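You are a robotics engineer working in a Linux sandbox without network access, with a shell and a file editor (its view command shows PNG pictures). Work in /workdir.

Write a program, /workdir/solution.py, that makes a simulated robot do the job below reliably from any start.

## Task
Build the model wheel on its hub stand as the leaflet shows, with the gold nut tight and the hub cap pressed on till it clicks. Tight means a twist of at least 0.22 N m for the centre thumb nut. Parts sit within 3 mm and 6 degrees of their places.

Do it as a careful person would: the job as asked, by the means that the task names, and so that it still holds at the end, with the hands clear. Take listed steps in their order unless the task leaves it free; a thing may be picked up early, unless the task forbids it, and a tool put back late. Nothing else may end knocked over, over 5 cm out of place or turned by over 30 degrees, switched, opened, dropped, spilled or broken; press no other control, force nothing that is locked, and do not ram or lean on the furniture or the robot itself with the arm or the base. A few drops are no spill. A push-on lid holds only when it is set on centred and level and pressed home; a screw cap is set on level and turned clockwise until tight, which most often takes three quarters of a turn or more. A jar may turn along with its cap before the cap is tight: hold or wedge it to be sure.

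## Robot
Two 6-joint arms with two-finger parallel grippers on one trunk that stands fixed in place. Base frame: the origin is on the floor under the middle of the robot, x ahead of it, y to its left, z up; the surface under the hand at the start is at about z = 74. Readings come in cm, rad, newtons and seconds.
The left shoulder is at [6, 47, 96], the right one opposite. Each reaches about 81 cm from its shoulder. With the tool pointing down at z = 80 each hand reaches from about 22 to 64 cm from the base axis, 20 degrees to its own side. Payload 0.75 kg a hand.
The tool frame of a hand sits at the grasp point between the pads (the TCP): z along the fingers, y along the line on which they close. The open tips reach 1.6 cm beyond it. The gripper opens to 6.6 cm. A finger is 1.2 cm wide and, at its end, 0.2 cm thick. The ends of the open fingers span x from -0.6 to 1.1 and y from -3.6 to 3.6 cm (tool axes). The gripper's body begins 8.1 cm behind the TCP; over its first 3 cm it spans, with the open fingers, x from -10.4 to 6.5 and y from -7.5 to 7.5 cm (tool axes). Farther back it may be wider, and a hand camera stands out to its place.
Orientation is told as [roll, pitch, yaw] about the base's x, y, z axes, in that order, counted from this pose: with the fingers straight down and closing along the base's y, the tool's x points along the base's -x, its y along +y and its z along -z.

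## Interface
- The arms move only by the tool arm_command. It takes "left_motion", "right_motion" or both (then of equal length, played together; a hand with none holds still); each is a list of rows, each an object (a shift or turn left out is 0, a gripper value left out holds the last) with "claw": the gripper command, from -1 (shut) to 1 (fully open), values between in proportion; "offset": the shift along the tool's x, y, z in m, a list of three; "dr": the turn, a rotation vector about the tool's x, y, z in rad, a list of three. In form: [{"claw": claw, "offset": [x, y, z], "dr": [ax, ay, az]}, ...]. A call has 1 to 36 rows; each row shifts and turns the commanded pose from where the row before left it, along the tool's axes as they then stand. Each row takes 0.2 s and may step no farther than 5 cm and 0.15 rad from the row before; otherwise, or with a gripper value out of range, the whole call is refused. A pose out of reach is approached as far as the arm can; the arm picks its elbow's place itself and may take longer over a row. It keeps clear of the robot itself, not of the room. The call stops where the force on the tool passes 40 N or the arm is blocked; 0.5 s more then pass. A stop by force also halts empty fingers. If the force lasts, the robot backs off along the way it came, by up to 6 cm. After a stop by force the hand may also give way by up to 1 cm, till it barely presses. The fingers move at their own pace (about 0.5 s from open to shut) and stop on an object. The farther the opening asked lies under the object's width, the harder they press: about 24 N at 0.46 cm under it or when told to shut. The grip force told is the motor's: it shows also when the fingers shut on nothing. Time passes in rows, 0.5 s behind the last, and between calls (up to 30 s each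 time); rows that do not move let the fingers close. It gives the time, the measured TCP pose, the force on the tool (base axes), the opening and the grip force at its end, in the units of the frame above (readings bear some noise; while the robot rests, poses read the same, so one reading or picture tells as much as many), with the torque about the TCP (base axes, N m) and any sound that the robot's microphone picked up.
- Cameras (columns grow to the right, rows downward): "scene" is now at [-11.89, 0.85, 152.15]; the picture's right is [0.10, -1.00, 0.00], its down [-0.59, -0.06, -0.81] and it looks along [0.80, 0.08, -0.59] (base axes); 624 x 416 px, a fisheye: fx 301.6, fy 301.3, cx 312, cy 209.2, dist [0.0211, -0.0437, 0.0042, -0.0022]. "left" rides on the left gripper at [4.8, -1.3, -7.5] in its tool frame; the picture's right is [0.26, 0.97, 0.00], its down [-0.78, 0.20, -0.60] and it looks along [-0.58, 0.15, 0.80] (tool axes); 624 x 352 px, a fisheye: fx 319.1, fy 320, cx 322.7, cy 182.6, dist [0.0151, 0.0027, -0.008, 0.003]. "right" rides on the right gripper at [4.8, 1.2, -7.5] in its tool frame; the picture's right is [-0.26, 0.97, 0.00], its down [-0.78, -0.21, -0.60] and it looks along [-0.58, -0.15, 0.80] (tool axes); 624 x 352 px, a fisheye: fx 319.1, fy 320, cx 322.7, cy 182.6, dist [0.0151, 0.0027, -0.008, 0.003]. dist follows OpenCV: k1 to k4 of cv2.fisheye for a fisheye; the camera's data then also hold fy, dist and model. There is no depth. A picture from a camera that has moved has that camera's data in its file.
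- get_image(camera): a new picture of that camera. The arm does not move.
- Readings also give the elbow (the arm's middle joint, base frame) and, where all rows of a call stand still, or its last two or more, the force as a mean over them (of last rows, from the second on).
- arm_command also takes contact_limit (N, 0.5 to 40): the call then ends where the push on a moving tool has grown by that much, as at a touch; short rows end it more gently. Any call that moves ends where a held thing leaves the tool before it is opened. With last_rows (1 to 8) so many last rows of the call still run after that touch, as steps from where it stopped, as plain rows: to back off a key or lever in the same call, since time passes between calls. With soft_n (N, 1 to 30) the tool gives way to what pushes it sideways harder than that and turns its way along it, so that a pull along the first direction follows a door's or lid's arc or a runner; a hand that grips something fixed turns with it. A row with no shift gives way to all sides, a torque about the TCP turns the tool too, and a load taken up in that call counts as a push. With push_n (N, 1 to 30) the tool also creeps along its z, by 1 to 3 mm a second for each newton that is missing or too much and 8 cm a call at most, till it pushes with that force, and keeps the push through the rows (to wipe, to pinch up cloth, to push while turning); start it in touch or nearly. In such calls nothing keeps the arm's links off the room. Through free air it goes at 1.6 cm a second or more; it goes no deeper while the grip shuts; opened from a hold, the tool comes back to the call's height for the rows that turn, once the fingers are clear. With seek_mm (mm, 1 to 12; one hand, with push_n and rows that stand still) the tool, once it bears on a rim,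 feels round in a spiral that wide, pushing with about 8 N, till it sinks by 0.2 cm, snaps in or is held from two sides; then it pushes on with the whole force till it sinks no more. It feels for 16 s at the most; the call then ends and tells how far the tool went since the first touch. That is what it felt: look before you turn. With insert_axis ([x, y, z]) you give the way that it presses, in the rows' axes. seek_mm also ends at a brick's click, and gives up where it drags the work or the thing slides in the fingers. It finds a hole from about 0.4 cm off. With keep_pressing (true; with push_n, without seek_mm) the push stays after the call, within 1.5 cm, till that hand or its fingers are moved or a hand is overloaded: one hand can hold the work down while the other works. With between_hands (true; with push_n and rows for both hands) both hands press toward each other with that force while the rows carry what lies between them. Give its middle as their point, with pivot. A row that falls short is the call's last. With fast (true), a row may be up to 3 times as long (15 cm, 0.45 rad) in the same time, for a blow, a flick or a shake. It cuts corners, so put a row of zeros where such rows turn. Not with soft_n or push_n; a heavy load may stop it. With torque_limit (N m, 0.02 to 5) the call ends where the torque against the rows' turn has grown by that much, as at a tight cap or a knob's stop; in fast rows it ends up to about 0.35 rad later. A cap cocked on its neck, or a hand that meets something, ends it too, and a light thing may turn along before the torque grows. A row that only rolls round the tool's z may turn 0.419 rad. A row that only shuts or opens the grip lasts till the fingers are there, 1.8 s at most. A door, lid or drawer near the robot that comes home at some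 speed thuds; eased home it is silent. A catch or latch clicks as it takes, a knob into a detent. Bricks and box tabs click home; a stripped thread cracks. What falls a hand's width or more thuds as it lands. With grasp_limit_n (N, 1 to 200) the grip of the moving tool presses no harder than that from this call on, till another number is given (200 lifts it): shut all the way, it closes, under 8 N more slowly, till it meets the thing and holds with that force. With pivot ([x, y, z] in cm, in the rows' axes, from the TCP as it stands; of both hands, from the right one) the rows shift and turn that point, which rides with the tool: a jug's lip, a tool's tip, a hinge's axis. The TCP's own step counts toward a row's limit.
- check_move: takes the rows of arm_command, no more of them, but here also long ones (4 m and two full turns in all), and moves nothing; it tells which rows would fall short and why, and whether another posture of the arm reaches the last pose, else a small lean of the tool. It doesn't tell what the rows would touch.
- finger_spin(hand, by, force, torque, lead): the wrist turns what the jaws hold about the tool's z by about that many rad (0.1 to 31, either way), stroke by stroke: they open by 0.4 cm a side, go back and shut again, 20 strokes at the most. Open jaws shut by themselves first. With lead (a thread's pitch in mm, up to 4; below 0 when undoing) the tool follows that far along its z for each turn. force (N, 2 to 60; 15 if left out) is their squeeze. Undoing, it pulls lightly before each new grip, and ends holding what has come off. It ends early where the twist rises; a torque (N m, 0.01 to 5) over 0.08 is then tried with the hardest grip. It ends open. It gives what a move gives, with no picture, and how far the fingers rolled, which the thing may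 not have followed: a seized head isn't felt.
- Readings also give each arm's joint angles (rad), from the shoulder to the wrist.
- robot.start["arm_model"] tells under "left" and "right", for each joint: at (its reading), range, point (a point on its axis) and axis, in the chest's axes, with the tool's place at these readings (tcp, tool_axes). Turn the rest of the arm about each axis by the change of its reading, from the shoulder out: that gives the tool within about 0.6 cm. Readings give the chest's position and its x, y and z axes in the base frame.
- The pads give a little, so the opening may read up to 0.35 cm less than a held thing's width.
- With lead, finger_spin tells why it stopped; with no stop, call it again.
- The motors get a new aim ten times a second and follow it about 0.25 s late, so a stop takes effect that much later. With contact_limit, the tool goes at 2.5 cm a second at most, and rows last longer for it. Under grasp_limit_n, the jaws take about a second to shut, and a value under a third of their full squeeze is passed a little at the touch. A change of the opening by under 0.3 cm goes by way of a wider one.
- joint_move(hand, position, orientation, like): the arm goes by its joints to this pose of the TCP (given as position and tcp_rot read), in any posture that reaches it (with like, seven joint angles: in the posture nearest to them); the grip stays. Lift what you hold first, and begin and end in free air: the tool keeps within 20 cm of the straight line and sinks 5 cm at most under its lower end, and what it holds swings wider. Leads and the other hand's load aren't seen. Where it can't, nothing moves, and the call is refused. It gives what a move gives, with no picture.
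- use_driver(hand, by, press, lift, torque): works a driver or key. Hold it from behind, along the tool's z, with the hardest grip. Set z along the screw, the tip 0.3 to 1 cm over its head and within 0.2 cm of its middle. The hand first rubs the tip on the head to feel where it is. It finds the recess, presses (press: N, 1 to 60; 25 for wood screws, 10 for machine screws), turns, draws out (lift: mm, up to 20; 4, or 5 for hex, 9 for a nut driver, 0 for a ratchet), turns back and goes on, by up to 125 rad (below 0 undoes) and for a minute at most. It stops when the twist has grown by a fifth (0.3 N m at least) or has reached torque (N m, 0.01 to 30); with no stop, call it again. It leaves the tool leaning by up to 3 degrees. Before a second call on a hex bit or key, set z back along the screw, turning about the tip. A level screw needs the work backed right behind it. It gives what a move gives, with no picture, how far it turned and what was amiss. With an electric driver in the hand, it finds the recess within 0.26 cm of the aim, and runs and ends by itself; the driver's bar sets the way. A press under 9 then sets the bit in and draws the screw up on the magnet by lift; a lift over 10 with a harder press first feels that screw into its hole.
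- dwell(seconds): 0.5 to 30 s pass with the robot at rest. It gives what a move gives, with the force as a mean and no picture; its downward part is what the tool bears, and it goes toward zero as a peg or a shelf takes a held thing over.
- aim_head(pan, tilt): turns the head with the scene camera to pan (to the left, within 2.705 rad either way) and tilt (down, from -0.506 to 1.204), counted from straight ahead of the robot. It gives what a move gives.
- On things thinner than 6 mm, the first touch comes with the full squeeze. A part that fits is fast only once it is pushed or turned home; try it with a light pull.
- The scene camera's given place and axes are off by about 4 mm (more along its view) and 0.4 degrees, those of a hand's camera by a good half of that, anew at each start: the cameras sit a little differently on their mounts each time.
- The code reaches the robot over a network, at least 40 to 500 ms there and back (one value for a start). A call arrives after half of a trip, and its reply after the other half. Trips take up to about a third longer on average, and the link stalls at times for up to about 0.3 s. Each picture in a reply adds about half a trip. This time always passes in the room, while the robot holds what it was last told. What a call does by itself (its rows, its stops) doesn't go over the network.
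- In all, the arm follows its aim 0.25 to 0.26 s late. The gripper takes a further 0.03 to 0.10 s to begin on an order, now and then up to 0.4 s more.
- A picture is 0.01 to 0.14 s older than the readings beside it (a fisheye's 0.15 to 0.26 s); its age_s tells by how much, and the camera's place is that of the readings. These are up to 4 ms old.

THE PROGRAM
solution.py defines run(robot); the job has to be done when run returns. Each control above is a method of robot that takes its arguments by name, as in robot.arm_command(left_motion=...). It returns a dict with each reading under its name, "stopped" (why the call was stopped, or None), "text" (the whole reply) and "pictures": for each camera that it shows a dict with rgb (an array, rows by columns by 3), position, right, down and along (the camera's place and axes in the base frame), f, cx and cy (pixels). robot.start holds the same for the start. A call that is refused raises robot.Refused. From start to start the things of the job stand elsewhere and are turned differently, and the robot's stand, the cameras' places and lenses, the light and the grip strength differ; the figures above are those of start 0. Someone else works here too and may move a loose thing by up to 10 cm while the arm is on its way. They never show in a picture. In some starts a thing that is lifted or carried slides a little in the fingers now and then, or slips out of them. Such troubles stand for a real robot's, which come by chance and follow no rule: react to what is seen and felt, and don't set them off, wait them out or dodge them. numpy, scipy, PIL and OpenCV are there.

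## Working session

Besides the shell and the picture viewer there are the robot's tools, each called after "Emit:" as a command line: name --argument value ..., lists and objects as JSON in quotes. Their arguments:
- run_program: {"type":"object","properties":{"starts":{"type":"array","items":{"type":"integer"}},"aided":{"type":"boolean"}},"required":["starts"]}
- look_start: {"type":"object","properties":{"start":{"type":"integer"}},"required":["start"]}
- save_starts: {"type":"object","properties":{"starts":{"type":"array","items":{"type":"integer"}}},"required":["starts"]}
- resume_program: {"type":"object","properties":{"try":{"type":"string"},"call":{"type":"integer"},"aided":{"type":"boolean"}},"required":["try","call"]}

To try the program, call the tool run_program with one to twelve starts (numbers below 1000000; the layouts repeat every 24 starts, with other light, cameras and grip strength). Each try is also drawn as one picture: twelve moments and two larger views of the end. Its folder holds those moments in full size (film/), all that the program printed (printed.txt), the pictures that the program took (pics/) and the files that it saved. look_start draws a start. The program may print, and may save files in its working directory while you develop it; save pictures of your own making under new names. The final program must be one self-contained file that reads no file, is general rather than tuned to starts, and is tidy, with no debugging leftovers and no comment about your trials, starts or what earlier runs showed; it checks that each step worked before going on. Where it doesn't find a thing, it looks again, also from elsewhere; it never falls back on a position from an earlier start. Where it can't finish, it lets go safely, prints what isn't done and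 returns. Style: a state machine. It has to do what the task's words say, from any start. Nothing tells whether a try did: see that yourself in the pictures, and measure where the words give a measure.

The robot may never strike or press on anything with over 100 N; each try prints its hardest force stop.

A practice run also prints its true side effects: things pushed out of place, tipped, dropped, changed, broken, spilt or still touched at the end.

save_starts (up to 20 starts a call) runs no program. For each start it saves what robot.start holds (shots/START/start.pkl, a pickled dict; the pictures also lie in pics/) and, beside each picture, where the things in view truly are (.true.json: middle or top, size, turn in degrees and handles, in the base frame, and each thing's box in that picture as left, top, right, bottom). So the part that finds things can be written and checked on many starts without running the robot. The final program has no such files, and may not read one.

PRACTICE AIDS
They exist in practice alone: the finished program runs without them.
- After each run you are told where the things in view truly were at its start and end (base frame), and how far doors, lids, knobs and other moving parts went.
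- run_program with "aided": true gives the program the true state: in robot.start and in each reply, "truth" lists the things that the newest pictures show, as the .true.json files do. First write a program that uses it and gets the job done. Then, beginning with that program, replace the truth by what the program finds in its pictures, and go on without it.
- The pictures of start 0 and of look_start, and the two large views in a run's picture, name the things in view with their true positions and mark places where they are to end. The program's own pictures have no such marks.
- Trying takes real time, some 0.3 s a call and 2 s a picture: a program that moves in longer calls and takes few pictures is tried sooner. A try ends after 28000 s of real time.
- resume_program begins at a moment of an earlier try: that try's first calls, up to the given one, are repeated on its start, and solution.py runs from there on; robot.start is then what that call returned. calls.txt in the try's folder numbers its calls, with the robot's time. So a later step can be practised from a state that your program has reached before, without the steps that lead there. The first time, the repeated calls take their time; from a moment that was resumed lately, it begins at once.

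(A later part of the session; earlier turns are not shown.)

```bash
cd /workdir && cat src/g_job.py
```

```text
# ------------------------------------------------------------------------------------------------ job

STEPS = ("disc", "caliper", "rim", "tyre", "spacer", "nut") + 5 * ("insert",) + ("cap",)
NEEDED = Counter(STEPS + ("stand",))
PARKING = {hand: shift(33, SHOULDER[hand][1], 108) @ FINGERS_DOWN for hand in HANDS}
HEAD_AIMS = ((0.0, 0.9), (0.05, 1.0))
SWEEP = np.array([(x, y, 1.2) for x in (-12, 13) for y in (0, -21, 21, -42, 42)])
NUDGES = np.r_[np.zeros((2, 2)), polygon(0.13, 6)[[0, 3, 1, 4, 2, 5]]]
THREAD_LEAD = 0.2
TIGHTENING = 0.36  # N m as read at the wrist, which leaves room for its friction over the 0.22 asked
WRIST_STIFFNESS = 10.0  # N m per rad
MOST_SETBACKS = 9


class Job:
    """The state machine: each state is a method that does one thing, checks it and returns the next state."""

    def __init__(self, robot):
        self.robot, self.world = robot, World(robot.start)
        self.arms = {hand: Arm(robot, self.world, hand) for hand in HANDS}
        self.arm = self.name = self.planner = self.plan = None
        self.built, self.reachable, self.misleading = [], set(), []
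        self.setbacks, self.failures = Counter(), Counter()
        self.searches = self.reviews = self.clicks = 0
        self.last_place = np.zeros(3)
        self.held_width = self.twist = 0.0
        self.clicked = self.quitting = False

    def run(self):
        state = self.search
        while state:
            state = self.advance(state)

    def advance(self, state):
        try:
            return state()
        except (Trouble, self.robot.Refused) as trouble:
            print(f"{state.__name__}: {trouble}")
            self.setbacks[len(self.built)] += 1
            self.failures[self.name] += 1
            excess = self.setbacks[len(self.built)] - MOST_SETBACKS
            self.quitting |= excess >= 0
            return self.recover if excess < 3 else self.finish

    # Helpers

    @property
    def body(self):
        return self.world.bodies[self.name]

    @property
    def seat(self):
        return SEATS[self.body.kind]

    def remaining(self):
        return list((Counter(STEPS) - Counter(self.world.bodies[name].kind for name in self.built)).elements())

    def loose(self):
        return [name for name, body in self.world.bodies.items() if body.kind in SEATS and name not in self.built]

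    def open_turns(self):
        """The turns about the axle at which a seat is still free for the part."""
        taken = [self.misfit(name)[0] for name in self.built if self.world.bodies[name].kind == self.body.kind]
        return [turn for turn in self.seat.turns if not any(np.allclose(rz(turn) @ self.seat.place, T) for T in taken)]

    def misfit(self, name):
        """A part's nearest seat, and the part's shift and angle from it."""
        body = self.world.bodies[name]
        seat = SEATS[body.kind]
        T = inverse(self.world.pose(seat.base)) @ self.world.pose(name)
        yaw = np.arctan2(T[1, 0] - T[0, 1], T[0, 0] + T[1, 1])
        target = rz(yaw if seat.turns is ANY_TURN else min(seat.turns, key=lambda turn: abs(wrap(turn - yaw)))) @ seat.place
        return target, T[:3, 3] - target[:3, 3], norm(twist_of(inverse(target) @ T)[:3])

    def seated(self):
        _, offset, angle = self.misfit(self.name)
        return norm(offset[:2]) < 0.3 and abs(offset[2]) < 0.25 and angle < 0.09

    def engaged(self):
        """Whether the part is at least on its way down to its seat."""
        _, offset, angle = self.misfit(self.name)
        return norm(offset[:2]) < 0.7 and -0.5 < offset[2] < self.seat.entry + 0.7 and angle < 0.35

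    def park(self, arm):
        if norm(twist_of(inverse(PARKING[arm.hand]) @ arm.tool)) > 4:
            arm.travel(PARKING[arm.hand], MAX_OPENING)

    def use(self, hand):
        if self.arm not in (None, self.arms[hand]):
            self.park(self.arm)
        self.arm = self.arms[hand]
        return self.arm

    def picture(self, camera):
        return self.world.view(camera, self.robot.get_image(camera=camera)["pictures"][camera])

    def look(self, doubt=None, frame=np.eye(4)):
        """Corrects the model by the working hand's camera; with a doubt, the part may have shifted by that much."""
        view = self.picture(self.arm.hand)
        if doubt is None:
            self.world.track(view)
        else:
            self.world.track_doubting(view, self.name, doubt, frame)
        return view

    def go_and_face(self, point, distance, earlier=(), without=()):
        """Brings a hand's camera to face a point: the better hand, or the same one again for another view."""
        hands = [self.arm.hand] if earlier else HANDS
        options = {hand: viewpoint(self.world, hand, point, distance, [view.eye for view in earlier], without) for hand in hands}
        hand = min(hands, key=lambda h: options[h][1] + 0.02 * norm(point - SHOULDER[h]) - 0.5 * (self.arms[h] is self.arm))
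        if not np.isfinite(options[hand][1]):
            raise Trouble("no camera can be brought to the place")
        self.use(hand).travel(options[hand][0], MAX_OPENING)

    def face_part(self, earlier):
        self.go_and_face(self.world.middle(self.name), 17 + self.body.shape.radius, earlier, [self.name])

    def add_missing(self, view):
        """Takes the likeliest sightings of things that the model lacks into it, as unsure things."""
        world = self.world
        for kinds in [[kind] for kind in CIRCLES] + list(SMALL.values()):
            lacking = NEEDED - Counter(body.kind for body in world.bodies.values())
            count, large = sum(lacking[kind] for kind in kinds), kinds[0] in CIRCLES
            if not count:
                continue
            found = spot_large(world, view, kinds[0]) if large else spot_small(world, view, SHAPES[kinds[0]].tone)
            found = [s._replace(score=s.score - 0.25 * sum(kind in kinds and norm(s.pose[:3, 3] - place) < 3
                                                           for kind, place in self.misleading)) for s in found]
            for sighting in sorted(found, key=lambda s: -s.score)[:count]:
                if sighting.score > (FAIR_MATCH if large else 0.25):
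                    name = sighting.kind + "+" * sum(key.startswith(sighting.kind) for key in world.bodies)
                    while name in world.bodies:
                        name += "+"
                    level = sigmas([0.003, 0.003, 0.05], [0.3, 0.3, 0.02])
                    world.put(name, sighting.kind, sighting.pose, level if name == "stand" else sigmas(0.03 if large else 0.15, 0.35), "mat")

    def forget_part(self):
        self.last_place = self.world.middle(self.name)
        self.reachable.discard(self.name)
        del self.world.bodies[self.name]

    def holding(self):
        return self.arm.opening > self.held_width - min(0.6 * self.held_width, 1.2)

    def check_load(self):
        """Makes sure that the part is still in the fingers, and sees how it sits there now."""
        if not self.holding():
            raise Trouble(f"the {self.body.kind} has left the fingers")
        pad = inverse(self.body.local) @ shift(*PAD)
        self.world.loosen(self.name, sigmas([0.004, 0.012, 0.006], [0.025, 0.01, 0.025]), pad)
        self.look(sigmas([0.04, 0.2, 0.06], [0.35, 0.04, 0.35]), pad)

    def carrying_to(self, T):
        return T @ inverse(self.body.local)

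    def over_seat(self, height, nudge=(0, 0)):
        return self.carrying_to(self.world.pose(self.seat.base) @ shift(*nudge, height) @ self.plan.target)

    def offset(self):
        return apply(inverse(self.world.pose(self.seat.base)), self.world.pose(self.name)[:3, 3]) - self.plan.target[:3, 3]

    def lifted(self):
        """The tool's pose straight above, where what it holds is off the ground or off the stand."""
        near = norm((self.world.pose(self.name) - self.world.pose("stand"))[:2, 3]) < 7.5
        rise = clear_height(self.body.kind) - self.misfit(self.name)[1][2] if near else 0
        return shift(z=max(rise, 2.0)) @ self.arm.tool

    def let_go(self, parent):
        arm = self.arm
        self.world.attach(self.name, parent)
        arm.grip(self.plan.width + 0.7)
        arm.line(arm.tool @ shift(z=-HOVER))

    def about_axle(self, angle, rise=0.0):
        stand = self.world.pose("stand")
        return stand @ shift(z=rise) @ rz(angle) @ inverse(stand)

    def room_to_turn(self, T, direction):
        """How far the hand can turn about the axle from the pose T."""
        angles = np.arange(0, 4.4, 0.05)
        q = self.world.postures(self.arm.hand, self.about_axle(direction * angles) @ T)
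        free = np.isfinite(strain(q)) & np.r_[True, abs(np.diff(q, axis=0)).max(1) < 0.2]
        free[:3] = True
        return angles[np.argmin(np.r_[free, False]) - 1]

    def swing(self, T, angle, rise=0.0, **options):
        """Takes the hand round the axle from the pose T."""
        arm = self.arm
        tools = [self.about_axle(share * angle, share * rise) @ T for share in np.linspace(0, 1, 30)]
        path = np.array([arm.joints] + [self.world.readings_for(arm.hand, tool) for tool in tools])
        arm.follow(arm.paced(path, 20), **options)

    # States

    def search(self):
        """Looks for what is missing: over the whole table with the head, then part by part with the hands."""
        world = self.world
        round_, turn = divmod(self.searches, len(HEAD_AIMS) + len(SWEEP))
        self.searches += 1
        if round_ > 1:
            print(f"the {self.remaining()[0] if 'stand' in world.bodies else 'stand'} wasn't found")
            return self.finish
        if turn < len(HEAD_AIMS) or "mat" not in world.bodies:
            for arm in sorted(self.arms.values(), key=lambda arm: arm is not self.arm):
                self.park(arm)
            pan, tilt = HEAD_AIMS[turn % len(HEAD_AIMS)]
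            self.robot.aim_head(pan=pan + (0.4 * np.sin(turn) if turn >= len(HEAD_AIMS) else 0), tilt=tilt)
            view = self.picture("scene")
            if "mat" not in world.bodies:
                T = find_mat(view)
                if T is None:
                    return self.search
                world.put("mat", "mat", T, sigmas([0.001, 0.001, 0.03], [1, 1, 0.02])).sure = True
            world.track(view)
            world.balance(view)
            if world.leaflet is None:
                world.leaflet = find_leaflet(world, view)
        else:
            points = apply(world.pose("mat"), SWEEP)
            self.go_and_face(points[np.argsort(norm(points - self.last_place))[turn - len(HEAD_AIMS)]], 28)
            view = self.look()
        self.add_missing(view)
        return self.choose

    def choose(self):
        """Decides which part to deal with next."""
        bodies = self.world.bodies
        if self.quitting:
            return self.finish
        if "stand" not in bodies:
            return self.search
        if not bodies["stand"].sure:
            self.name = "stand"
            return self.inspect
        if not self.remaining():
            return self.review if self.reviews < 2 else self.finish
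        kind = self.remaining()[0]
        for self.name in set(self.loose()) - self.reachable if kind == "rim" else ():
            if self.body.kind not in CIRCLES and norm((self.world.pose(self.name) - self.world.pose("stand"))[:2, 3]) < 17:
                return self.make_way if self.body.sure else self.inspect
        names = [name for name in self.loose() if bodies[name].kind == kind]
        names = names or [name for name in self.loose() if not bodies[name].sure and {kind, bodies[name].kind} == set(SMALL[BLUE])]
        if not names:
            return self.search
        self.name = min(names, key=lambda name: (bodies[name].parent == "mat", self.failures[name] // 2, not bodies[name].sure))
        return self.prepare if self.body.sure else self.inspect

    def inspect(self):
        """Looks closely at a thing, from several sides if need be, until it is clear how it lies."""
        world, views = self.world, []
        for _ in range(3):
            self.face_part(views)
            views.append(self.look())
            sighting = recognise(world, views[-2:], self.name)
            if len(views) > 1 and sighting.score > FAIR_MATCH or plain(world, sighting) and sighting.kind not in ("stand", "cap"):
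                sigma = sigmas([0.003, 0.003, 0.04], [0.25, 0.25, 0.02]) if sighting.flat else sigmas(0.04, 0.2)
                world.put(self.name, sighting.kind, sighting.pose, sigma, self.body.parent).sure = True
                world.track(views[-1], self.name)
                return self.choose
            if len(views) > 1 and sighting.score < 0.25:
                break
        self.misleading.append((self.body.kind, world.pose(self.name)[:3, 3]))
        kind = self.body.kind
        self.forget_part()
        print(f"inspect: no {kind} at the place where it was believed to be")
        return self.search

    def make_way(self):
        """Moves a part aside if the finished wheel would shut it in."""
        later = self.world.copy()
        for kind in ("rim", "tyre"):
            later.put(kind, kind, later.pose("stand") @ SEATS[kind].place, np.zeros(6)).sure = True
        self.reachable.add(self.name)
        self.planner = Planner(later, self.name, self.seat.turns)
        if self.planner.best().cost < 6:
            return self.choose
        self.planner.world = self.world
        self.plan = self.planner.aside()
        return self.pick if np.isfinite(self.plan.cost) else self.choose

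    def prepare(self):
        """Plans the way of the part to its seat."""
        world, kind = self.world, self.body.kind
        if self.seated() and {"nut": self.twist > 0, "cap": self.clicked}.get(kind, True):
            return self.accept
        if kind in ("tyre", "cap") and self.engaged() and self.misfit(self.name)[1][2] < self.seat.entry - 0.4:
            return self.tamp
        for leeway in (0.0, 0.15):
            self.planner = Planner(world, self.name, self.open_turns(), leeway)
            self.plan = self.planner.best()
            if np.isfinite(self.plan.cost):
                return self.pick
            for name in self.loose():
                if not world.bodies[name].sure and norm(world.middle(name) - world.middle(self.name)) < 7 + world.bodies[name].shape.radius:
                    self.name = name
                    return self.inspect
        self.body.sure = False
        raise Trouble(f"no way to take the {kind}")

    def pick(self):
        """Looks once more from just above the part, takes it and checks the grip."""
        world, plan = self.world, self.plan
        arm = self.use(plan.hand)

        def tool(back=0.0):
            return world.pose(self.name) @ plan.grasp @ shift(z=-back)

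        roomy = gaps(world, tool(HOVER)[None], hand_points(MAX_OPENING)).min() > 0.6
        arm.travel(tool(HOVER), MAX_OPENING if roomy else plan.opening)
        self.look(sigmas(0.08, 0.5))
        if self.body.seen < FAIR_MATCH or np.isinf(crowding(world, tool()[None], plan.opening, (), self.planner.leeway + 0.2)):
            self.body.sure = False
            raise Trouble(f"the {self.body.kind} doesn't lie as it did")
        arm.line(tool(1.5), opening=plan.opening)
        for _ in range(2):
            arm.line(tool(), 3, touching=True)
            miss = norm(apply(arm.tool, PAD) - apply(tool(), PAD))
            if not 0.1 < miss < 0.4:
                break
        if miss > 0.4:
            self.body.sure = False
            raise Trouble(f"the fingers met something over the {self.body.kind}")
        arm.grip(0)
        self.held_width, self.clicks = arm.opening, arm.heard
        if abs(arm.opening - plan.width + 0.1) > 0.36:
            self.body.sure = False
            raise Trouble(f"the grip on the {self.body.kind} is {arm.opening:.1f} cm wide")
        pinch = inverse(arm.tool) @ tool()
        middle = apply(pinch, PAD)
        centred = shift(y=-middle[1]) @ turned_about(middle, aligning(pinch[:3, 1], [0, 1, 0]), pinch)
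        world.put(self.name, self.body.kind, arm.tool @ centred @ inverse(plan.grasp), np.zeros(6), plan.hand).sure = True
        world.loosen(self.name, sigmas([0.02, 0.03, 0.03], [0.08, 0.05, 0.08]), plan.grasp @ shift(*PAD))
        if plan.final and self.engaged():
            self.plan = plan._replace(target=self.misfit(self.name)[0])
            return self.fit
        return self.carry

    def carry(self):
        """Takes the part to just over its target, and changes the target if the part has slid too far for it."""
        world, arm, plan = self.world, self.arm, self.plan
        leave = self.lifted()
        for _ in range(2):
            above = self.over_seat(clear_height(self.body.kind)) if plan.final else self.carrying_to(shift(z=1.5) @ plan.target)
            arm.travel(above, leave=leave)
            self.check_load()
            there = self.over_seat(self.seat.rest) if plan.final else self.carrying_to(plan.target)
            if np.isfinite(strain(world.postures(arm.hand, there)) + crowding(world, there[None], arm.opening, [self.name], 0.25)):
                return self.fit if plan.final else self.set_down
            leave, plan = None, self.planner.as_held(plan, plan.final)
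            if not np.isfinite(plan.cost):
                break
            self.plan = plan
        raise Trouble(f"the {self.body.kind} sits badly in the fingers")

    def set_down(self):
        arm = self.arm
        arm.line(self.carrying_to(shift(z=0.5) @ self.plan.target))
        arm.line(self.carrying_to(shift(z=-0.15) @ self.plan.target), 3, touching=True)
        arm.relax()
        self.let_go("mat")
        shape = self.body.shape
        upright = shift(*self.world.middle(self.name)[:2], MAT_Z) @ aligning(self.plan.target[:3, 2], UP) @ pose(self.plan.target[:3, :3])
        self.world.put(self.name, self.body.kind, upright @ shift(*-shape.middle[:2]), sigmas(0.03 if shape.radius > 4 else 0.15, 0.35), "mat")
        return self.choose

    def fit(self):
        """Lowers the part onto its seat. Where it catches, it is lifted, looked at and tried a little to one side."""
        arm, seat, kind = self.arm, self.seat, self.body.kind
        bottom = seat.rest - (0.0 if kind == "tyre" else 0.4)
        for nudge in (*NUDGES, None):
            if self.offset()[2] < seat.rest + (0.45 if seat.rest else 0.27):
                return {"nut": self.screw, "cap": self.press}.get(kind, self.release)
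            if nudge is None:
                break
            if self.offset()[2] < seat.entry + 0.6:
                arm.line(shift(z=seat.entry + 1.0 - self.offset()[2]) @ arm.tool)
            arm.line(self.over_seat(seat.entry + 0.7, nudge), 4)
            self.check_load()
            for height in seat.entry + np.array([0.45, 0.35, 0.25]):
                arm.line(self.over_seat(height, nudge), 3)
                if norm(self.offset()[:2] - nudge) < 0.05:
                    break
            while height > bottom and self.offset()[2] < height + 0.45:
                height = max(height - 0.9, bottom)
                arm.line(self.over_seat(height, nudge), 2.5, touching=True)
            if nudge is NUDGES[-1] or np.array_equal(nudge, NUDGES[-1]):
                arm.push(8, 3, seek_mm=3)
            self.check_load()
        raise Trouble(f"the {kind} doesn't go home")

    def screw(self):
        """Turns the nut down its thread, stroke by stroke, until it resists."""
        world, arm = self.world, self.arm
        for _ in range(40):
            angle = self.room_to_turn(arm.tool, -1)
            if angle > 0.3:
                try:
                    self.swing(shift(z=-0.12) @ arm.tool, -angle, -THREAD_LEAD * angle / (2 * PI), touching=True, torque_limit=0.2)
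                except Stopped:
                    if "torque" not in str(arm.reply["stopped"]):
                        raise
                    return self.tighten
            self.regrip()
        raise Trouble("the nut doesn't get tight")

    def regrip(self):
        """Lets go of the nut, turns the hand back and takes the nut by two other flats."""
        world, arm = self.world, self.arm
        if not self.holding():
            raise Trouble("the nut has left the fingers")
        arm.relax()
        target, offset, _ = self.misfit(self.name)
        flats = rz(np.arctan2(*(world.pose("stand")[:3, :2].T @ arm.tool[:3, 1])[::-1]) - PI / 12)
        world.put(self.name, "nut", world.pose("stand") @ shift(z=offset[2]) @ flats @ self.seat.place,
                  sigmas([0.005, 0.005, 0.05], [0.02, 0.02, 0.1]), "stand").sure = True
        arm.grip(self.plan.width + 1.0)
        self.look()
        tools = world.pose(self.name) @ GRASPS["nut"].tools
        alike = norm(Rotation.from_matrix(tools[:, :3, :3] @ arm.tool[:3, :3].T).as_rotvec())
        start = tools[np.argmin(alike + 0.1 * GRASPS["nut"].costs)]
        angle = self.room_to_turn(start, 1) // (PI / 6) * PI / 6
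        self.swing(start, angle)
        self.look()
        goal = self.about_axle(angle) @ world.pose(self.name) @ GRASPS["nut"].tools[np.argmin(alike + 0.1 * GRASPS["nut"].costs)]
        if norm(apply(goal, PAD) - apply(arm.tool, PAD)) > 0.1:
            arm.line(goal, 3)
        arm.grip(0)
        world.attach(self.name, arm.hand)

    def tighten(self):
        """Builds up the twist in small steps while reading it, and lets go once it is enough."""
        arm, start = self.arm, self.arm.tool
        for _ in range(30):
            arm.strain_toward(self.about_axle(-0.01 - max(TIGHTENING + 0.1 - self.resistance(), 0) / WRIST_STIFFNESS) @ arm.tool)
            if self.resistance() > TIGHTENING:
                if self.offset()[2] > 0.4:
                    raise Trouble("the nut binds before it is down")
                self.twist = self.resistance()
                return self.release
            if norm(twist_of(inverse(start) @ arm.tool)[:3]) > 0.25:
                break
        if self.room_to_turn(arm.tool, -1) < 0.6:
            self.regrip()
        self.failures["strokes"] += 1
        if self.failures["strokes"] > 25:
            raise Trouble("the nut doesn't get tight")
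        return self.screw if self.resistance() < 0.15 else self.tighten

    def resistance(self):
        """The torque with which the work resists a clockwise turn of the wrist."""
        return -np.dot(self.arm.reply[self.arm.hand + "_wrist_torque"], forward(self.arm.hand, self.arm.joints)[:3, 2])

    def press(self):
        """Presses the held cap on, ever harder, until it clicks."""
        for force in (10, 18, 26):
            if self.arm.heard == self.clicks:
                self.arm.push(force, 12)
        self.clicked = self.arm.heard > self.clicks
        return self.release

    def tamp(self):
        """Presses a part that stands proud home with the shut fingertips, at its highest place."""
        world, kind = self.world, self.body.kind
        rim = apply(world.pose(self.name), at_height(polygon(8.1, 24), 3.4) if kind == "tyre" else [[0, 0, 1.57]])
        spot = rim[rim[:, 2].argmax()]
        turns = (rz(ANY_TURN)[:, None] @ ry(np.radians(np.arange(-45, 46, 7.5)))).reshape(-1, 4, 4)
        tools = shift(*spot) @ turns @ FINGERS_DOWN @ shift(*-FINGERTIP)
        costs = {hand: judged(effort(world, hand, tools) + 4 * (1 + tools[:, 2, 2]), 40,
                              lambda i, _: crowding(world, shift(z=0.4) @ tools[i], 0, [self.name])) for hand in HANDS}
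        hand = min(HANDS, key=lambda h: costs[h].min())
        if np.isinf(costs[hand].min()):
            raise Trouble(f"no way to press on the {kind}")
        arm, grip = self.use(hand), inverse(world.pose(self.name)) @ tools[costs[hand].argmin()]
        arm.travel(world.pose(self.name) @ grip @ shift(z=-HOVER), MAX_OPENING)
        self.look()
        arm.line(shift(z=1.0) @ world.pose(self.name) @ grip, opening=0)
        arm.line(world.pose(self.name) @ grip, 3, touching=True)
        clicks = arm.heard
        for force in (12,) if kind == "tyre" else (15, 28):
            if arm.heard == clicks:
                arm.push(force, 14)
        self.clicked |= kind == "cap" and arm.heard > clicks
        arm.line(shift(z=2.5) @ arm.tool)
        self.plan = NO_PLAN._replace(target=self.misfit(self.name)[0])
        return self.verify

    def release(self):
        if self.body.kind != "nut":
            self.arm.relax()
        self.plan = self.plan._replace(target=self.misfit(self.name)[0])
        self.let_go(self.seat.base)
        return self.verify

    def verify(self):
        """Sees whether the part sits on its seat now."""
        world, kind, views = self.world, self.body.kind, []
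        play = 0.13 if kind in ("tyre", "insert", "caliper") else 0.05
        world.put(self.name, kind, world.pose(self.seat.base) @ self.plan.target,
                  sigmas([0.008, 0.008, 0.03], [play, play, 0.05]), self.seat.base).sure = True
        for _ in range(2):
            self.face_part(views)
            views.append(self.look(sigmas([0.8 / (self.body.shape.radius + 4)] * 3, [0.25, 0.25, 0.7])))
            if self.body.seen > FAIR_MATCH and self.seated() and (kind != "cap" or self.clicked):
                return self.accept
        self.body.sure = self.body.seen > FAIR_MATCH
        raise Trouble(f"the {kind} isn't home")

    def accept(self):
        self.world.attach(self.name, self.seat.base)
        self.built.append(self.name)
        self.searches = 0
        return self.choose

    def review(self):
        """Looks the finished wheel over from two sides, and takes up again what is no longer in its place."""
        world, views = self.world, []
        self.reviews += 1
        doubtful = {name for name in self.built if world.bodies[name].kind in ("tyre", "insert", "cap")}
        while doubtful and len(views) < 2:
            self.go_and_face(apply(world.pose("stand"), 6 * UP), 24, views, self.built + ["stand"])
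            views.append(self.look())
            doubtful = {name for name in doubtful if world.bodies[name].seen < 0.35}
        for name in doubtful:
            self.built.remove(name)
            world.bodies[name].sure = False
        return self.choose if doubtful else self.finish

    def recover(self):
        """Gets the hand clear after a setback; a part that it still holds is put down to be taken afresh."""
        world, arm = self.world, self.arm
        if arm is None:
            return self.choose if "mat" in world.bodies else self.search
        if arm.load:
            arm.grip(0)
            if not self.holding():
                self.forget_part()
                self.searches = 0
            elif self.body.kind == "nut" and self.engaged() and self.misfit(self.name)[1][2] < self.seat.rest + 0.4:
                self.body.sure = False
                self.let_go("stand")
            else:
                plan = self.planner.as_held(self.plan, False)
                if not np.isfinite(plan.cost):
                    raise Trouble(f"no place to put the {self.body.kind} down")
                self.plan = plan
                return self.carry
        if gaps(world, arm.tool[None], hand_points(arm.opening)).min() < 1.5:
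            arm.grip(max(arm.opening, min(arm.opening + 0.7, self.plan.opening or 0) if self.plan else 0))
            arm.line(arm.tool @ shift(z=-HOVER))
        return self.choose

    def finish(self):
        """Lets go of anything still held as low as it can, takes the hands away and reports."""
        for arm in sorted(self.arms.values(), key=lambda arm: arm is not self.arm):
            if arm.load:
                with suppress(Trouble, self.robot.Refused):
                    arm.push(3, 36)
                    self.let_go("mat")
            with suppress(Trouble, self.robot.Refused):
                self.park(arm)
        if self.remaining():
            print("Not done:", ", ".join(self.remaining()))
        else:
            print(f"The wheel is built; the nut was tightened with {self.twist:.2f} N m and the cap clicked.")


def run(robot):
    Job(robot).run()
```

```bash
cd /workdir && cat src/c_world.py src/e_arm.py
```

```text
# ---------------------------------------------------------------------------------------- world model

ARM_ERRORS = dict(joints=[0.01, 0.008, 0.01, 0.035, 0.025, 0.03], sag=[1e-4, 0.006, 0.01, 0.02, 0.02, 1e-4],
                  base=sigmas(0.004, 0.2), play=sigmas(0.003, 0.05), mount=sigmas(0.003, [0.22, 0.2, 0.25]))


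class Body:
    """A thing whose pose is kept relative to its parent: the room (None), a hand or another thing."""

    def __init__(self, kind, local, parent, block):
        self.kind, self.shape, self.local, self.parent, self.block = kind, SHAPES[kind], local, parent, block
        self.sure = False
        self.seen = 0.0
        self.shown = 0.0


class World:
    """A Kalman filter over the things' poses and the errors of the arms and cameras."""

    def __init__(self, start):
        self.blocks, self.errors, self.covariance = {}, np.zeros(0), np.zeros((0, 0))
        self.bodies, self.joints, self.openings, self.mounts, self.pictured = {}, {}, {}, {}, {}
        self.whites = dict.fromkeys(HANDS + ("scene",))
        self.leaflet = None
        self.new_block("scene", sigmas(0.008, [0.35, 0.35, 0.5]))
        self.read(start)
        for hand in HANDS:
            for name, sigma in ARM_ERRORS.items():
                self.new_block((hand, name), sigma)
            camera = View(hand, start["pictures"][hand], None).told
            self.mounts[hand] = inverse(forward(hand, self.joints[hand])) @ camera

    def copy(self):
        other = copy.copy(self)
        other.blocks, other.errors, other.covariance = dict(self.blocks), self.errors.copy(), self.covariance.copy()
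        other.bodies = {name: copy.copy(body) for name, body in self.bodies.items()}
        return other

    def new_block(self, key, sigma):
        if key not in self.blocks:
            self.blocks[key] = slice(len(self.errors), len(self.errors) + 6)
            self.errors, self.covariance = np.pad(self.errors, (0, 6)), np.pad(self.covariance, (0, 6))
        block = self.blocks[key]
        self.covariance[block] = self.covariance[:, block] = self.errors[block] = 0
        self.covariance[block, block] = np.diag(np.square(sigma))
        return block

    def read(self, reply):
        for hand in HANDS:
            turn = Rotation.from_euler("xyz", reply[hand + "_tcp_rot"]).as_matrix()
            self.joints[hand] = joints_for(hand, pose(turn, reply[hand + "_position"]) @ FINGERS_DOWN)
            self.openings[hand] = reply[hand + "_width"]

    def put(self, name, kind, T, sigma, parent=None):
        """Starts afresh on a thing that has the pose T in the room and rides with parent."""
        body = self.bodies[name] = Body(kind, inverse(self.pose(parent)) @ T, parent, self.new_block(name, np.zeros(6)))
        self.loosen(name, sigma, shift(*body.shape.middle))
        return body

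    def loosen(self, name, sigma, frame=np.eye(4)):
        """Adds doubt along the axes of a frame that is given relative to the thing."""
        block, spread = self.blocks[name], adjoint(frame) * sigma
        if name in self.bodies and not self.bodies[name].shape.period:
            spread[2] = 0
        self.covariance[block, block] += spread @ spread.T

    def held(self, hand):
        return next((name for name, body in self.bodies.items() if body.parent == hand), None)

    def tool_frame(self, hand, q=None):
        """The tool's true pose at these readings, and its twist for each error of the filter."""
        q = self.joints[hand] if q is None else q
        error = {name: self.errors[self.blocks[hand, name]] for name in ARM_ERRORS}
        frames = chain(hand, q)
        axes = np.array([T[:3, k] for T, k in zip(frames, (2, 1, 1, 2, 1, 2))])
        origins = np.array([T[:3, 3] for T in frames])
        weights = ((2, 0.9, origins[2]), (4, 0.5, origins[4]), (6, 0.8, (origins[4] + origins[6]) / 2))
        load = sum(mass * np.cross(at - origins[:6], axes)[:, 2] * (np.arange(6) < carried) for carried, mass, at in weights) / 50
        shoulder = shift(*SHOULDER[hand])
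        T = (shoulder @ twisted(error["base"]) @ inverse(shoulder)
             @ forward(hand, q + error["joints"] + error["sag"] * load) @ twisted(error["play"]))
        screws = np.c_[axes, np.cross(origins[:6], axes)].T
        J = np.zeros((6, len(self.errors)))
        for name, columns in dict(joints=screws, sag=screws * load, base=adjoint(shoulder), play=adjoint(T)).items():
            J[:, self.blocks[hand, name]] = columns
        return T, J

    def tool(self, hand, q=None):
        return self.tool_frame(hand, q)[0]

    def postures(self, hand, tools):
        """About the joint readings at which the tool truly has each of these poses."""
        shoulder = shift(*SHOULDER[hand])
        base = shoulder @ twisted(self.errors[self.blocks[hand, "base"]]) @ inverse(shoulder)
        return joints_for(hand, inverse(base) @ tools) - self.errors[self.blocks[hand, "joints"]]

    def readings_for(self, hand, T):
        """The joint readings at which the tool truly has the pose T."""
        aim = q = self.postures(hand, T)
        for _ in range(3):
            q = q + wrap(aim - self.postures(hand, self.tool(hand, q)))
        return q

    def frame(self, name):
        if name is None:
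            return np.eye(4), np.zeros((6, len(self.errors)))
        if name in HANDS:
            return self.tool_frame(name)
        body = self.bodies[name]
        T, J = self.frame(body.parent)
        T = T @ body.local
        J[:, body.block] += adjoint(T)
        return T, J

    def pose(self, name):
        return self.frame(name)[0]

    def middle(self, name):
        return apply(self.pose(name), self.bodies[name].shape.middle)

    def mount(self, hand):
        return self.mounts[hand] @ twisted(self.errors[self.blocks[hand, "mount"]])

    def camera_frame(self, view):
        if view.camera in HANDS:
            T, J = self.tool_frame(view.camera, view.joints)
            T, block = T @ self.mount(view.camera), self.blocks[view.camera, "mount"]
        else:
            block = self.blocks["scene"]
            T, J = view.told @ twisted(self.errors[block]), self.frame(None)[1]
        J[:, block] += adjoint(T)
        return T, J

    def attach(self, name, parent):
        """Lets a thing ride with another parent from now on."""
        body = self.bodies[name]
        (T, J), (parent_T, parent_J) = self.frame(name), self.frame(parent)
        change = np.eye(len(self.errors))
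        change[body.block] = adjoint(inverse(T)) @ (J - parent_J)
        self.covariance = change @ self.covariance @ change.T
        body.local, body.parent = inverse(parent_T) @ T, parent

    def correct(self, A, H, b, noise):
        """Takes in normal equations H, b on the quantities A x, which bear noise of their own."""
        spread = self.covariance @ A.T
        gain = spread @ np.linalg.inv(np.eye(len(A)) + H @ (A @ spread + np.diag(noise)))
        self.errors = self.errors + gain @ b
        self.covariance = self.covariance - gain @ H @ spread.T
        self.covariance = (self.covariance + self.covariance.T) / 2
        for body in self.bodies.values():
            body.local = body.local @ twisted(self.errors[body.block])
            self.errors[body.block] = 0

    def view(self, camera, picture):
        """Wraps a new picture. A hand's play is drawn anew as far as the hand has moved since its last one."""
        view = View(camera, picture, self.whites[camera])
        if camera in HANDS:
            told = view.told @ inverse(self.mounts[camera])
            view.joints = self.joints[camera] = joints_for(camera, told)
            moved = twist_of(inverse(self.pictured.get(camera, told)) @ told)
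            kept, block = 0.85 * np.exp(-norm(moved[:3]) / 0.5 - norm(moved[3:]) / 10), self.blocks[camera, "play"]
            self.errors[block] *= kept
            self.covariance[block] *= kept
            self.covariance[:, block] *= kept
            self.loosen((camera, "play"), np.sqrt(1 - kept ** 2) * ARM_ERRORS["play"])
            self.pictured[camera] = told
        view.pose = self.camera_frame(view)[0]
        if camera in HANDS:
            view.cover_fingers(self.tool(camera), self.openings[camera])
        if "mat" in self.bodies:
            self.balance(view)
        return view

    def balance(self, view):
        """Takes the mat's colour in this view as the standard for hues."""
        grid = np.stack(np.meshgrid(*[np.arange(2 - half, half - 1, 1.0) for half in MAT_HALF], [1.2]), -1).reshape(-1, 3)
        points = apply(self.pose("mat"), grid)
        points = points[view.shows(view.pixels(points))]
        for shape, T in self.solids(without=["mat"]):
            points = points[~shape.hides(apply(inverse(T), view.eye), apply(inverse(T), points))]
        if len(points) > 60:
            colours = view.colours(view.pixels(points))
            greenness = colours[:, 1] / (colours[:, 0] + colours[:, 2] + 1)
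            self.whites[view.camera] = np.median(colours[greenness >= np.percentile(greenness, 20)], 0)
        view.white = self.whites["scene"] if self.whites[view.camera] is None else self.whites[view.camera]

    def solids(self, without=()):
        return [(body.shape, self.pose(name)) for name, body in self.bodies.items() if name not in without]

    def track(self, view, doubted=None):
        """Corrects the model by a view, and notes for each thing how much of it is shown and how well it is seen."""
        for body in self.bodies.values():
            body.seen = body.shown = 0.0
        names = sorted(self.bodies, key=lambda name: (-self.bodies[name].shape.radius, name))
        bodies, frames = [self.bodies[name] for name in names], [self.frame(name) for name in names]
        shapes, hand = [body.shape for body in bodies], view.camera
        anchors = [k for k, body in enumerate(bodies) if body.sure and body.parent not in HANDS and names[k] != doubted]
        groups = [anchors] + [[k] for k in range(len(names)) if k not in anchors]
        if hand in HANDS and self.openings[hand] > 4 and not self.held(hand):
            groups.insert(0, [len(names)])
            shapes.append(finger_ends(self.openings[hand]))
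            frames.append(self.tool_frame(hand))
        view.pose, camera_J = self.camera_frame(view)
        A = np.concatenate([adjoint(inverse(T)) @ (J - camera_J) for T, J in frames])
        noise = np.concatenate([sigmas(0.02 / shape.radius, 0.012) ** 2 for shape in shapes])
        fit = Fit([T for T, _ in frames], A @ self.covariance @ A.T + np.diag(noise))

        def marks_of(k):
            if k == len(names):
                return Marks(view, shapes[k], fit.posed(k), masked=False)
            others = [(shapes[i], fit.posed(i)) for i, name in enumerate(names) if i != k and name != "mat"]
            return Marks(view, shapes[k], fit.posed(k), others, 5 if names[k] == "mat" else 3)

        found = []
        for group in groups:
            marks = {k: m for k in group for m in [marks_of(k)] if len(m) >= FEWEST_MARKS}
            if marks:
                fit.capture(marks)
                found += marks
        marks = {k: marks_of(k) for k in found}
        for k, agreement in fit.finish(marks).items():
            if k < len(names):
                bodies[k].seen, bodies[k].shown = agreement, len(marks[k]) / marks[k].total
        self.correct(A, fit.H, fit.b, noise)
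        view.pose = self.camera_frame(view)[0]

    def track_doubting(self, view, name, sigma, frame=np.eye(4)):
        """Tracks as usual, unless the view fits clearly better if one thing has shifted by about sigma."""
        rivals = {share: self.copy() for share in (0.4, 1.0)}
        self.track(view, name)
        for share, rival in rivals.items():
            if self.bodies[name].seen < 0.8:
                rival.loosen(name, share * sigma, frame)
                rival.track(view, name)
                if rival.bodies[name].seen > self.bodies[name].seen + 0.1:
                    self.errors, self.covariance, self.bodies = rival.errors, rival.covariance, rival.bodies
        view.pose = self.camera_frame(view)[0]

    def over_mat(self, points):
        """How far points lie inside the mat's outline."""
        return np.min(MAT_HALF - abs(apply(inverse(self.pose("mat")), points)[..., :2]), -1)
# ----------------------------------------------------------------------------------------------- arms

DEAD_BAND = np.array([0.3, 0.6, 1.0, 1.0, 1.0, 1.0]) / 1000


class Trouble(Exception):
    """A step didn't go as planned."""


class Stopped(Trouble):
    """A move ended before its last row."""


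def friction(q):
    """By how much each joint's command leads its reading: the middle of that range, and its half width."""
    s = np.sin(q[1])
    middle = np.array([0, 4.7 - 20.8 * s, 14.9 * s - 7.6, 0, 6.2 - 13.9 * s, 0])
    return middle / 1000, np.array([2.2, 8 + 9.5 * abs(s), 5.6, 1.5, 1.5, 1.5]) / 1000


def row_for(step):
    twist = twist_of(step)
    return dict(offset=(twist[3:] / 100).tolist(), dr=twist[:3].tolist())


def claw_for(opening):
    return float(np.clip(2 * opening / MAX_OPENING - 1, -1, 1))


def ease(share):
    share = np.clip(share, 0, 1)
    return share * share * (3 - 2 * share)


class Arm:
    """Moves one hand along paths of joint readings, leading each joint by its friction."""

    def __init__(self, robot, world, hand):
        self.robot, self.world, self.hand = robot, world, hand
        self.reply, self.heard = robot.start, 0
        self.forget()

    @property
    def joints(self):
        return self.world.joints[self.hand]

    @property
    def tool(self):
        return self.world.tool(self.hand)

    @property
    def opening(self):
        return self.world.openings[self.hand]

    @property
    def load(self):
        return self.world.held(self.hand)

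    def forget(self):
        self.slip = np.zeros(6)
        self.aim = self.joints + friction(self.joints)[0]

    def send(self, rows, **options):
        for first in range(0, len(rows), 36):
            self.reply = self.robot.arm_command(**{self.hand + "_motion": rows[first:first + 36]}, **options)
            self.world.read(self.reply)
            self.heard += self.reply["text"].lower().count("click")
            if self.reply["stopped"] or "out of reach" in self.reply["text"]:
                self.forget()
                raise Stopped(f"the {self.hand} arm stopped: {self.reply['stopped'] or 'out of reach'}")

    def paced(self, path, speed):
        """Points of a path, one for each row, that start and end gently."""
        tools = forward(self.hand, path)
        turns = Rotation.from_matrix(np.swapaxes(tools[:-1, :3, :3], 1, 2) @ tools[1:, :3, :3]).magnitude()
        lengths = np.r_[0, np.cumsum(np.maximum(norm(np.diff(tools[:, :3, 3], axis=0)) / (0.2 * speed), turns / 0.135) + 1e-9)]
        count = int(np.ceil(lengths[-1] + 2.0))
        rates = np.minimum(1, np.minimum(np.arange(1, count + 1) / 2, np.arange(count, 0, -1) / 2.5))
        marks = np.cumsum(rates) / rates.sum() * lengths[-1]
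        return np.stack([np.interp(marks, lengths, column) for column in path.T], 1)

    def follow(self, points, opening=None, touching=False, **options):
        """Commands one row for each point. In free air, what is left of the error mends the believed command."""
        rows, last = [], self.joints
        for q in points:
            ahead = q - last
            last = q - np.where(ahead * self.slip < 0, np.clip(ahead, -DEAD_BAND, DEAD_BAND), 0)
            self.slip = np.clip(self.slip + (ahead - (q - last)) / 0.0008, -1, 1)
            middle, band = friction(q)
            aim = q + middle + band * self.slip
            A, B = forward(self.hand, self.aim), forward(self.hand, aim)
            step = twist_of(inverse(A) @ B)
            parts = int(max(norm(step[:3]) / 0.148, norm(step[3:]) / 4.9)) + 1
            for k in range(parts):
                rows.append(row_for(inverse(blend(A, B, k / parts)) @ blend(A, B, (k + 1) / parts)))
            self.aim = aim
        if opening is not None:
            rows[0]["claw"] = claw_for(opening)
        self.send(rows + [{}], **options)
        if not touching:
            middle, band = friction(self.joints)
            self.slip = np.where(abs(self.slip) == 1, self.slip, np.clip((self.aim - self.joints - middle) / band, -1, 1))
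            self.aim = self.joints + middle + band * self.slip

    def straight(self, start, T):
        """The path of readings that takes the tool from the readings start straight to the true pose T."""
        A, B = forward(self.hand, start), forward(self.hand, self.world.readings_for(self.hand, T))
        path = joints_for(self.hand, np.array([blend(A, B, share) for share in np.linspace(0, 1, 13)]))
        if path[:, 2].min() < 0.15 or abs(np.diff(path, axis=0)).max() > 0.5:
            raise Trouble(f"the {self.hand} arm can't reach there")
        return path

    def line(self, T, speed=6.0, **options):
        self.follow(self.paced(self.straight(self.joints, T), speed), **options)

    def travel(self, T, opening=None, leave=None):
        """Goes to the true pose T, first straight to leave, then in as low an arch as keeps clear of everything."""
        world, load = self.world, self.load
        first = self.joints[None] if leave is None else self.straight(self.joints, leave)
        start, end = first[-1], world.readings_for(self.hand, T)
        points = hand_points(max(self.opening, opening or 0))
        if load:
            points = np.r_[points, apply(world.bodies[load].local, world.bodies[load].shape.probes)]
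        shares = np.linspace(0, 1, 41)[:, None]
        best = None
        for rise, tuck in ((0, 0), (0.05, 0), (0.1, 0), (0.17, 0), (0.12, 0.3), (0.27, 0), (0.22, 0.5), (0.4, 0.3), (0.3, 0.9)):
            onward = shares if rise == 0 else ease((shares - 0.05) / 0.9)
            arch = np.minimum(1, 4.5 * np.minimum(shares, 1 - shares)) * [0, -rise - tuck / 2, tuck, 0, rise - tuck / 2, 0]
            path = start + onward * (end - start) + arch
            path[:, 4] = np.clip(path[:, 4], min(0.35, start[4], end[4]), 2.1)
            tools = np.array([world.tool(self.hand, q) for q in path[::2]])
            gap = gaps(world, tools, points, [load]).min(1)
            away = [norm(apply(tools, points) - apply(tools[k], points)).max(1) for k in (0, -1)]
            wanted = np.minimum(2.5, np.minimum(gap[0] - 0.3 + 0.1 * away[0], gap[-1] - 0.3 + 0.1 * away[1]))
            slack = np.min(gap - wanted)
            if best is None or slack > best[0]:
                best = slack, path, gap.min() - min(gap[0], gap[-1], 0.6)
            if slack >= 0:
                break
        if best[2] < -0.3:
            raise Trouble(f"no free way for the {self.hand} arm")
        self.follow(self.paced(np.r_[first[:-1], best[1]], 16.0 if load else 21.0), opening)

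    def grip(self, opening, **options):
        self.send([dict(claw=claw_for(opening))], **options)

    def strain_toward(self, T):
        """Shifts the command by the step from the tool to the pose T, whether or not the tool can follow."""
        step = inverse(self.tool) @ T
        self.aim = joints_for(self.hand, forward(self.hand, self.aim) @ step)
        self.send([row_for(step), {}, {}, {}])

    def push(self, force, rows, **options):
        """Presses straight down with a force."""
        with suppress(Stopped):
            self.send([{}] * rows, push_n=force, insert_axis=(-self.tool[2, :3]).tolist(), **options)
        self.forget()

    def relax(self):
        """Takes the push out of a hand that touches something."""
        self.slip = np.zeros(6)
        self.follow([self.joints], touching=True)
```

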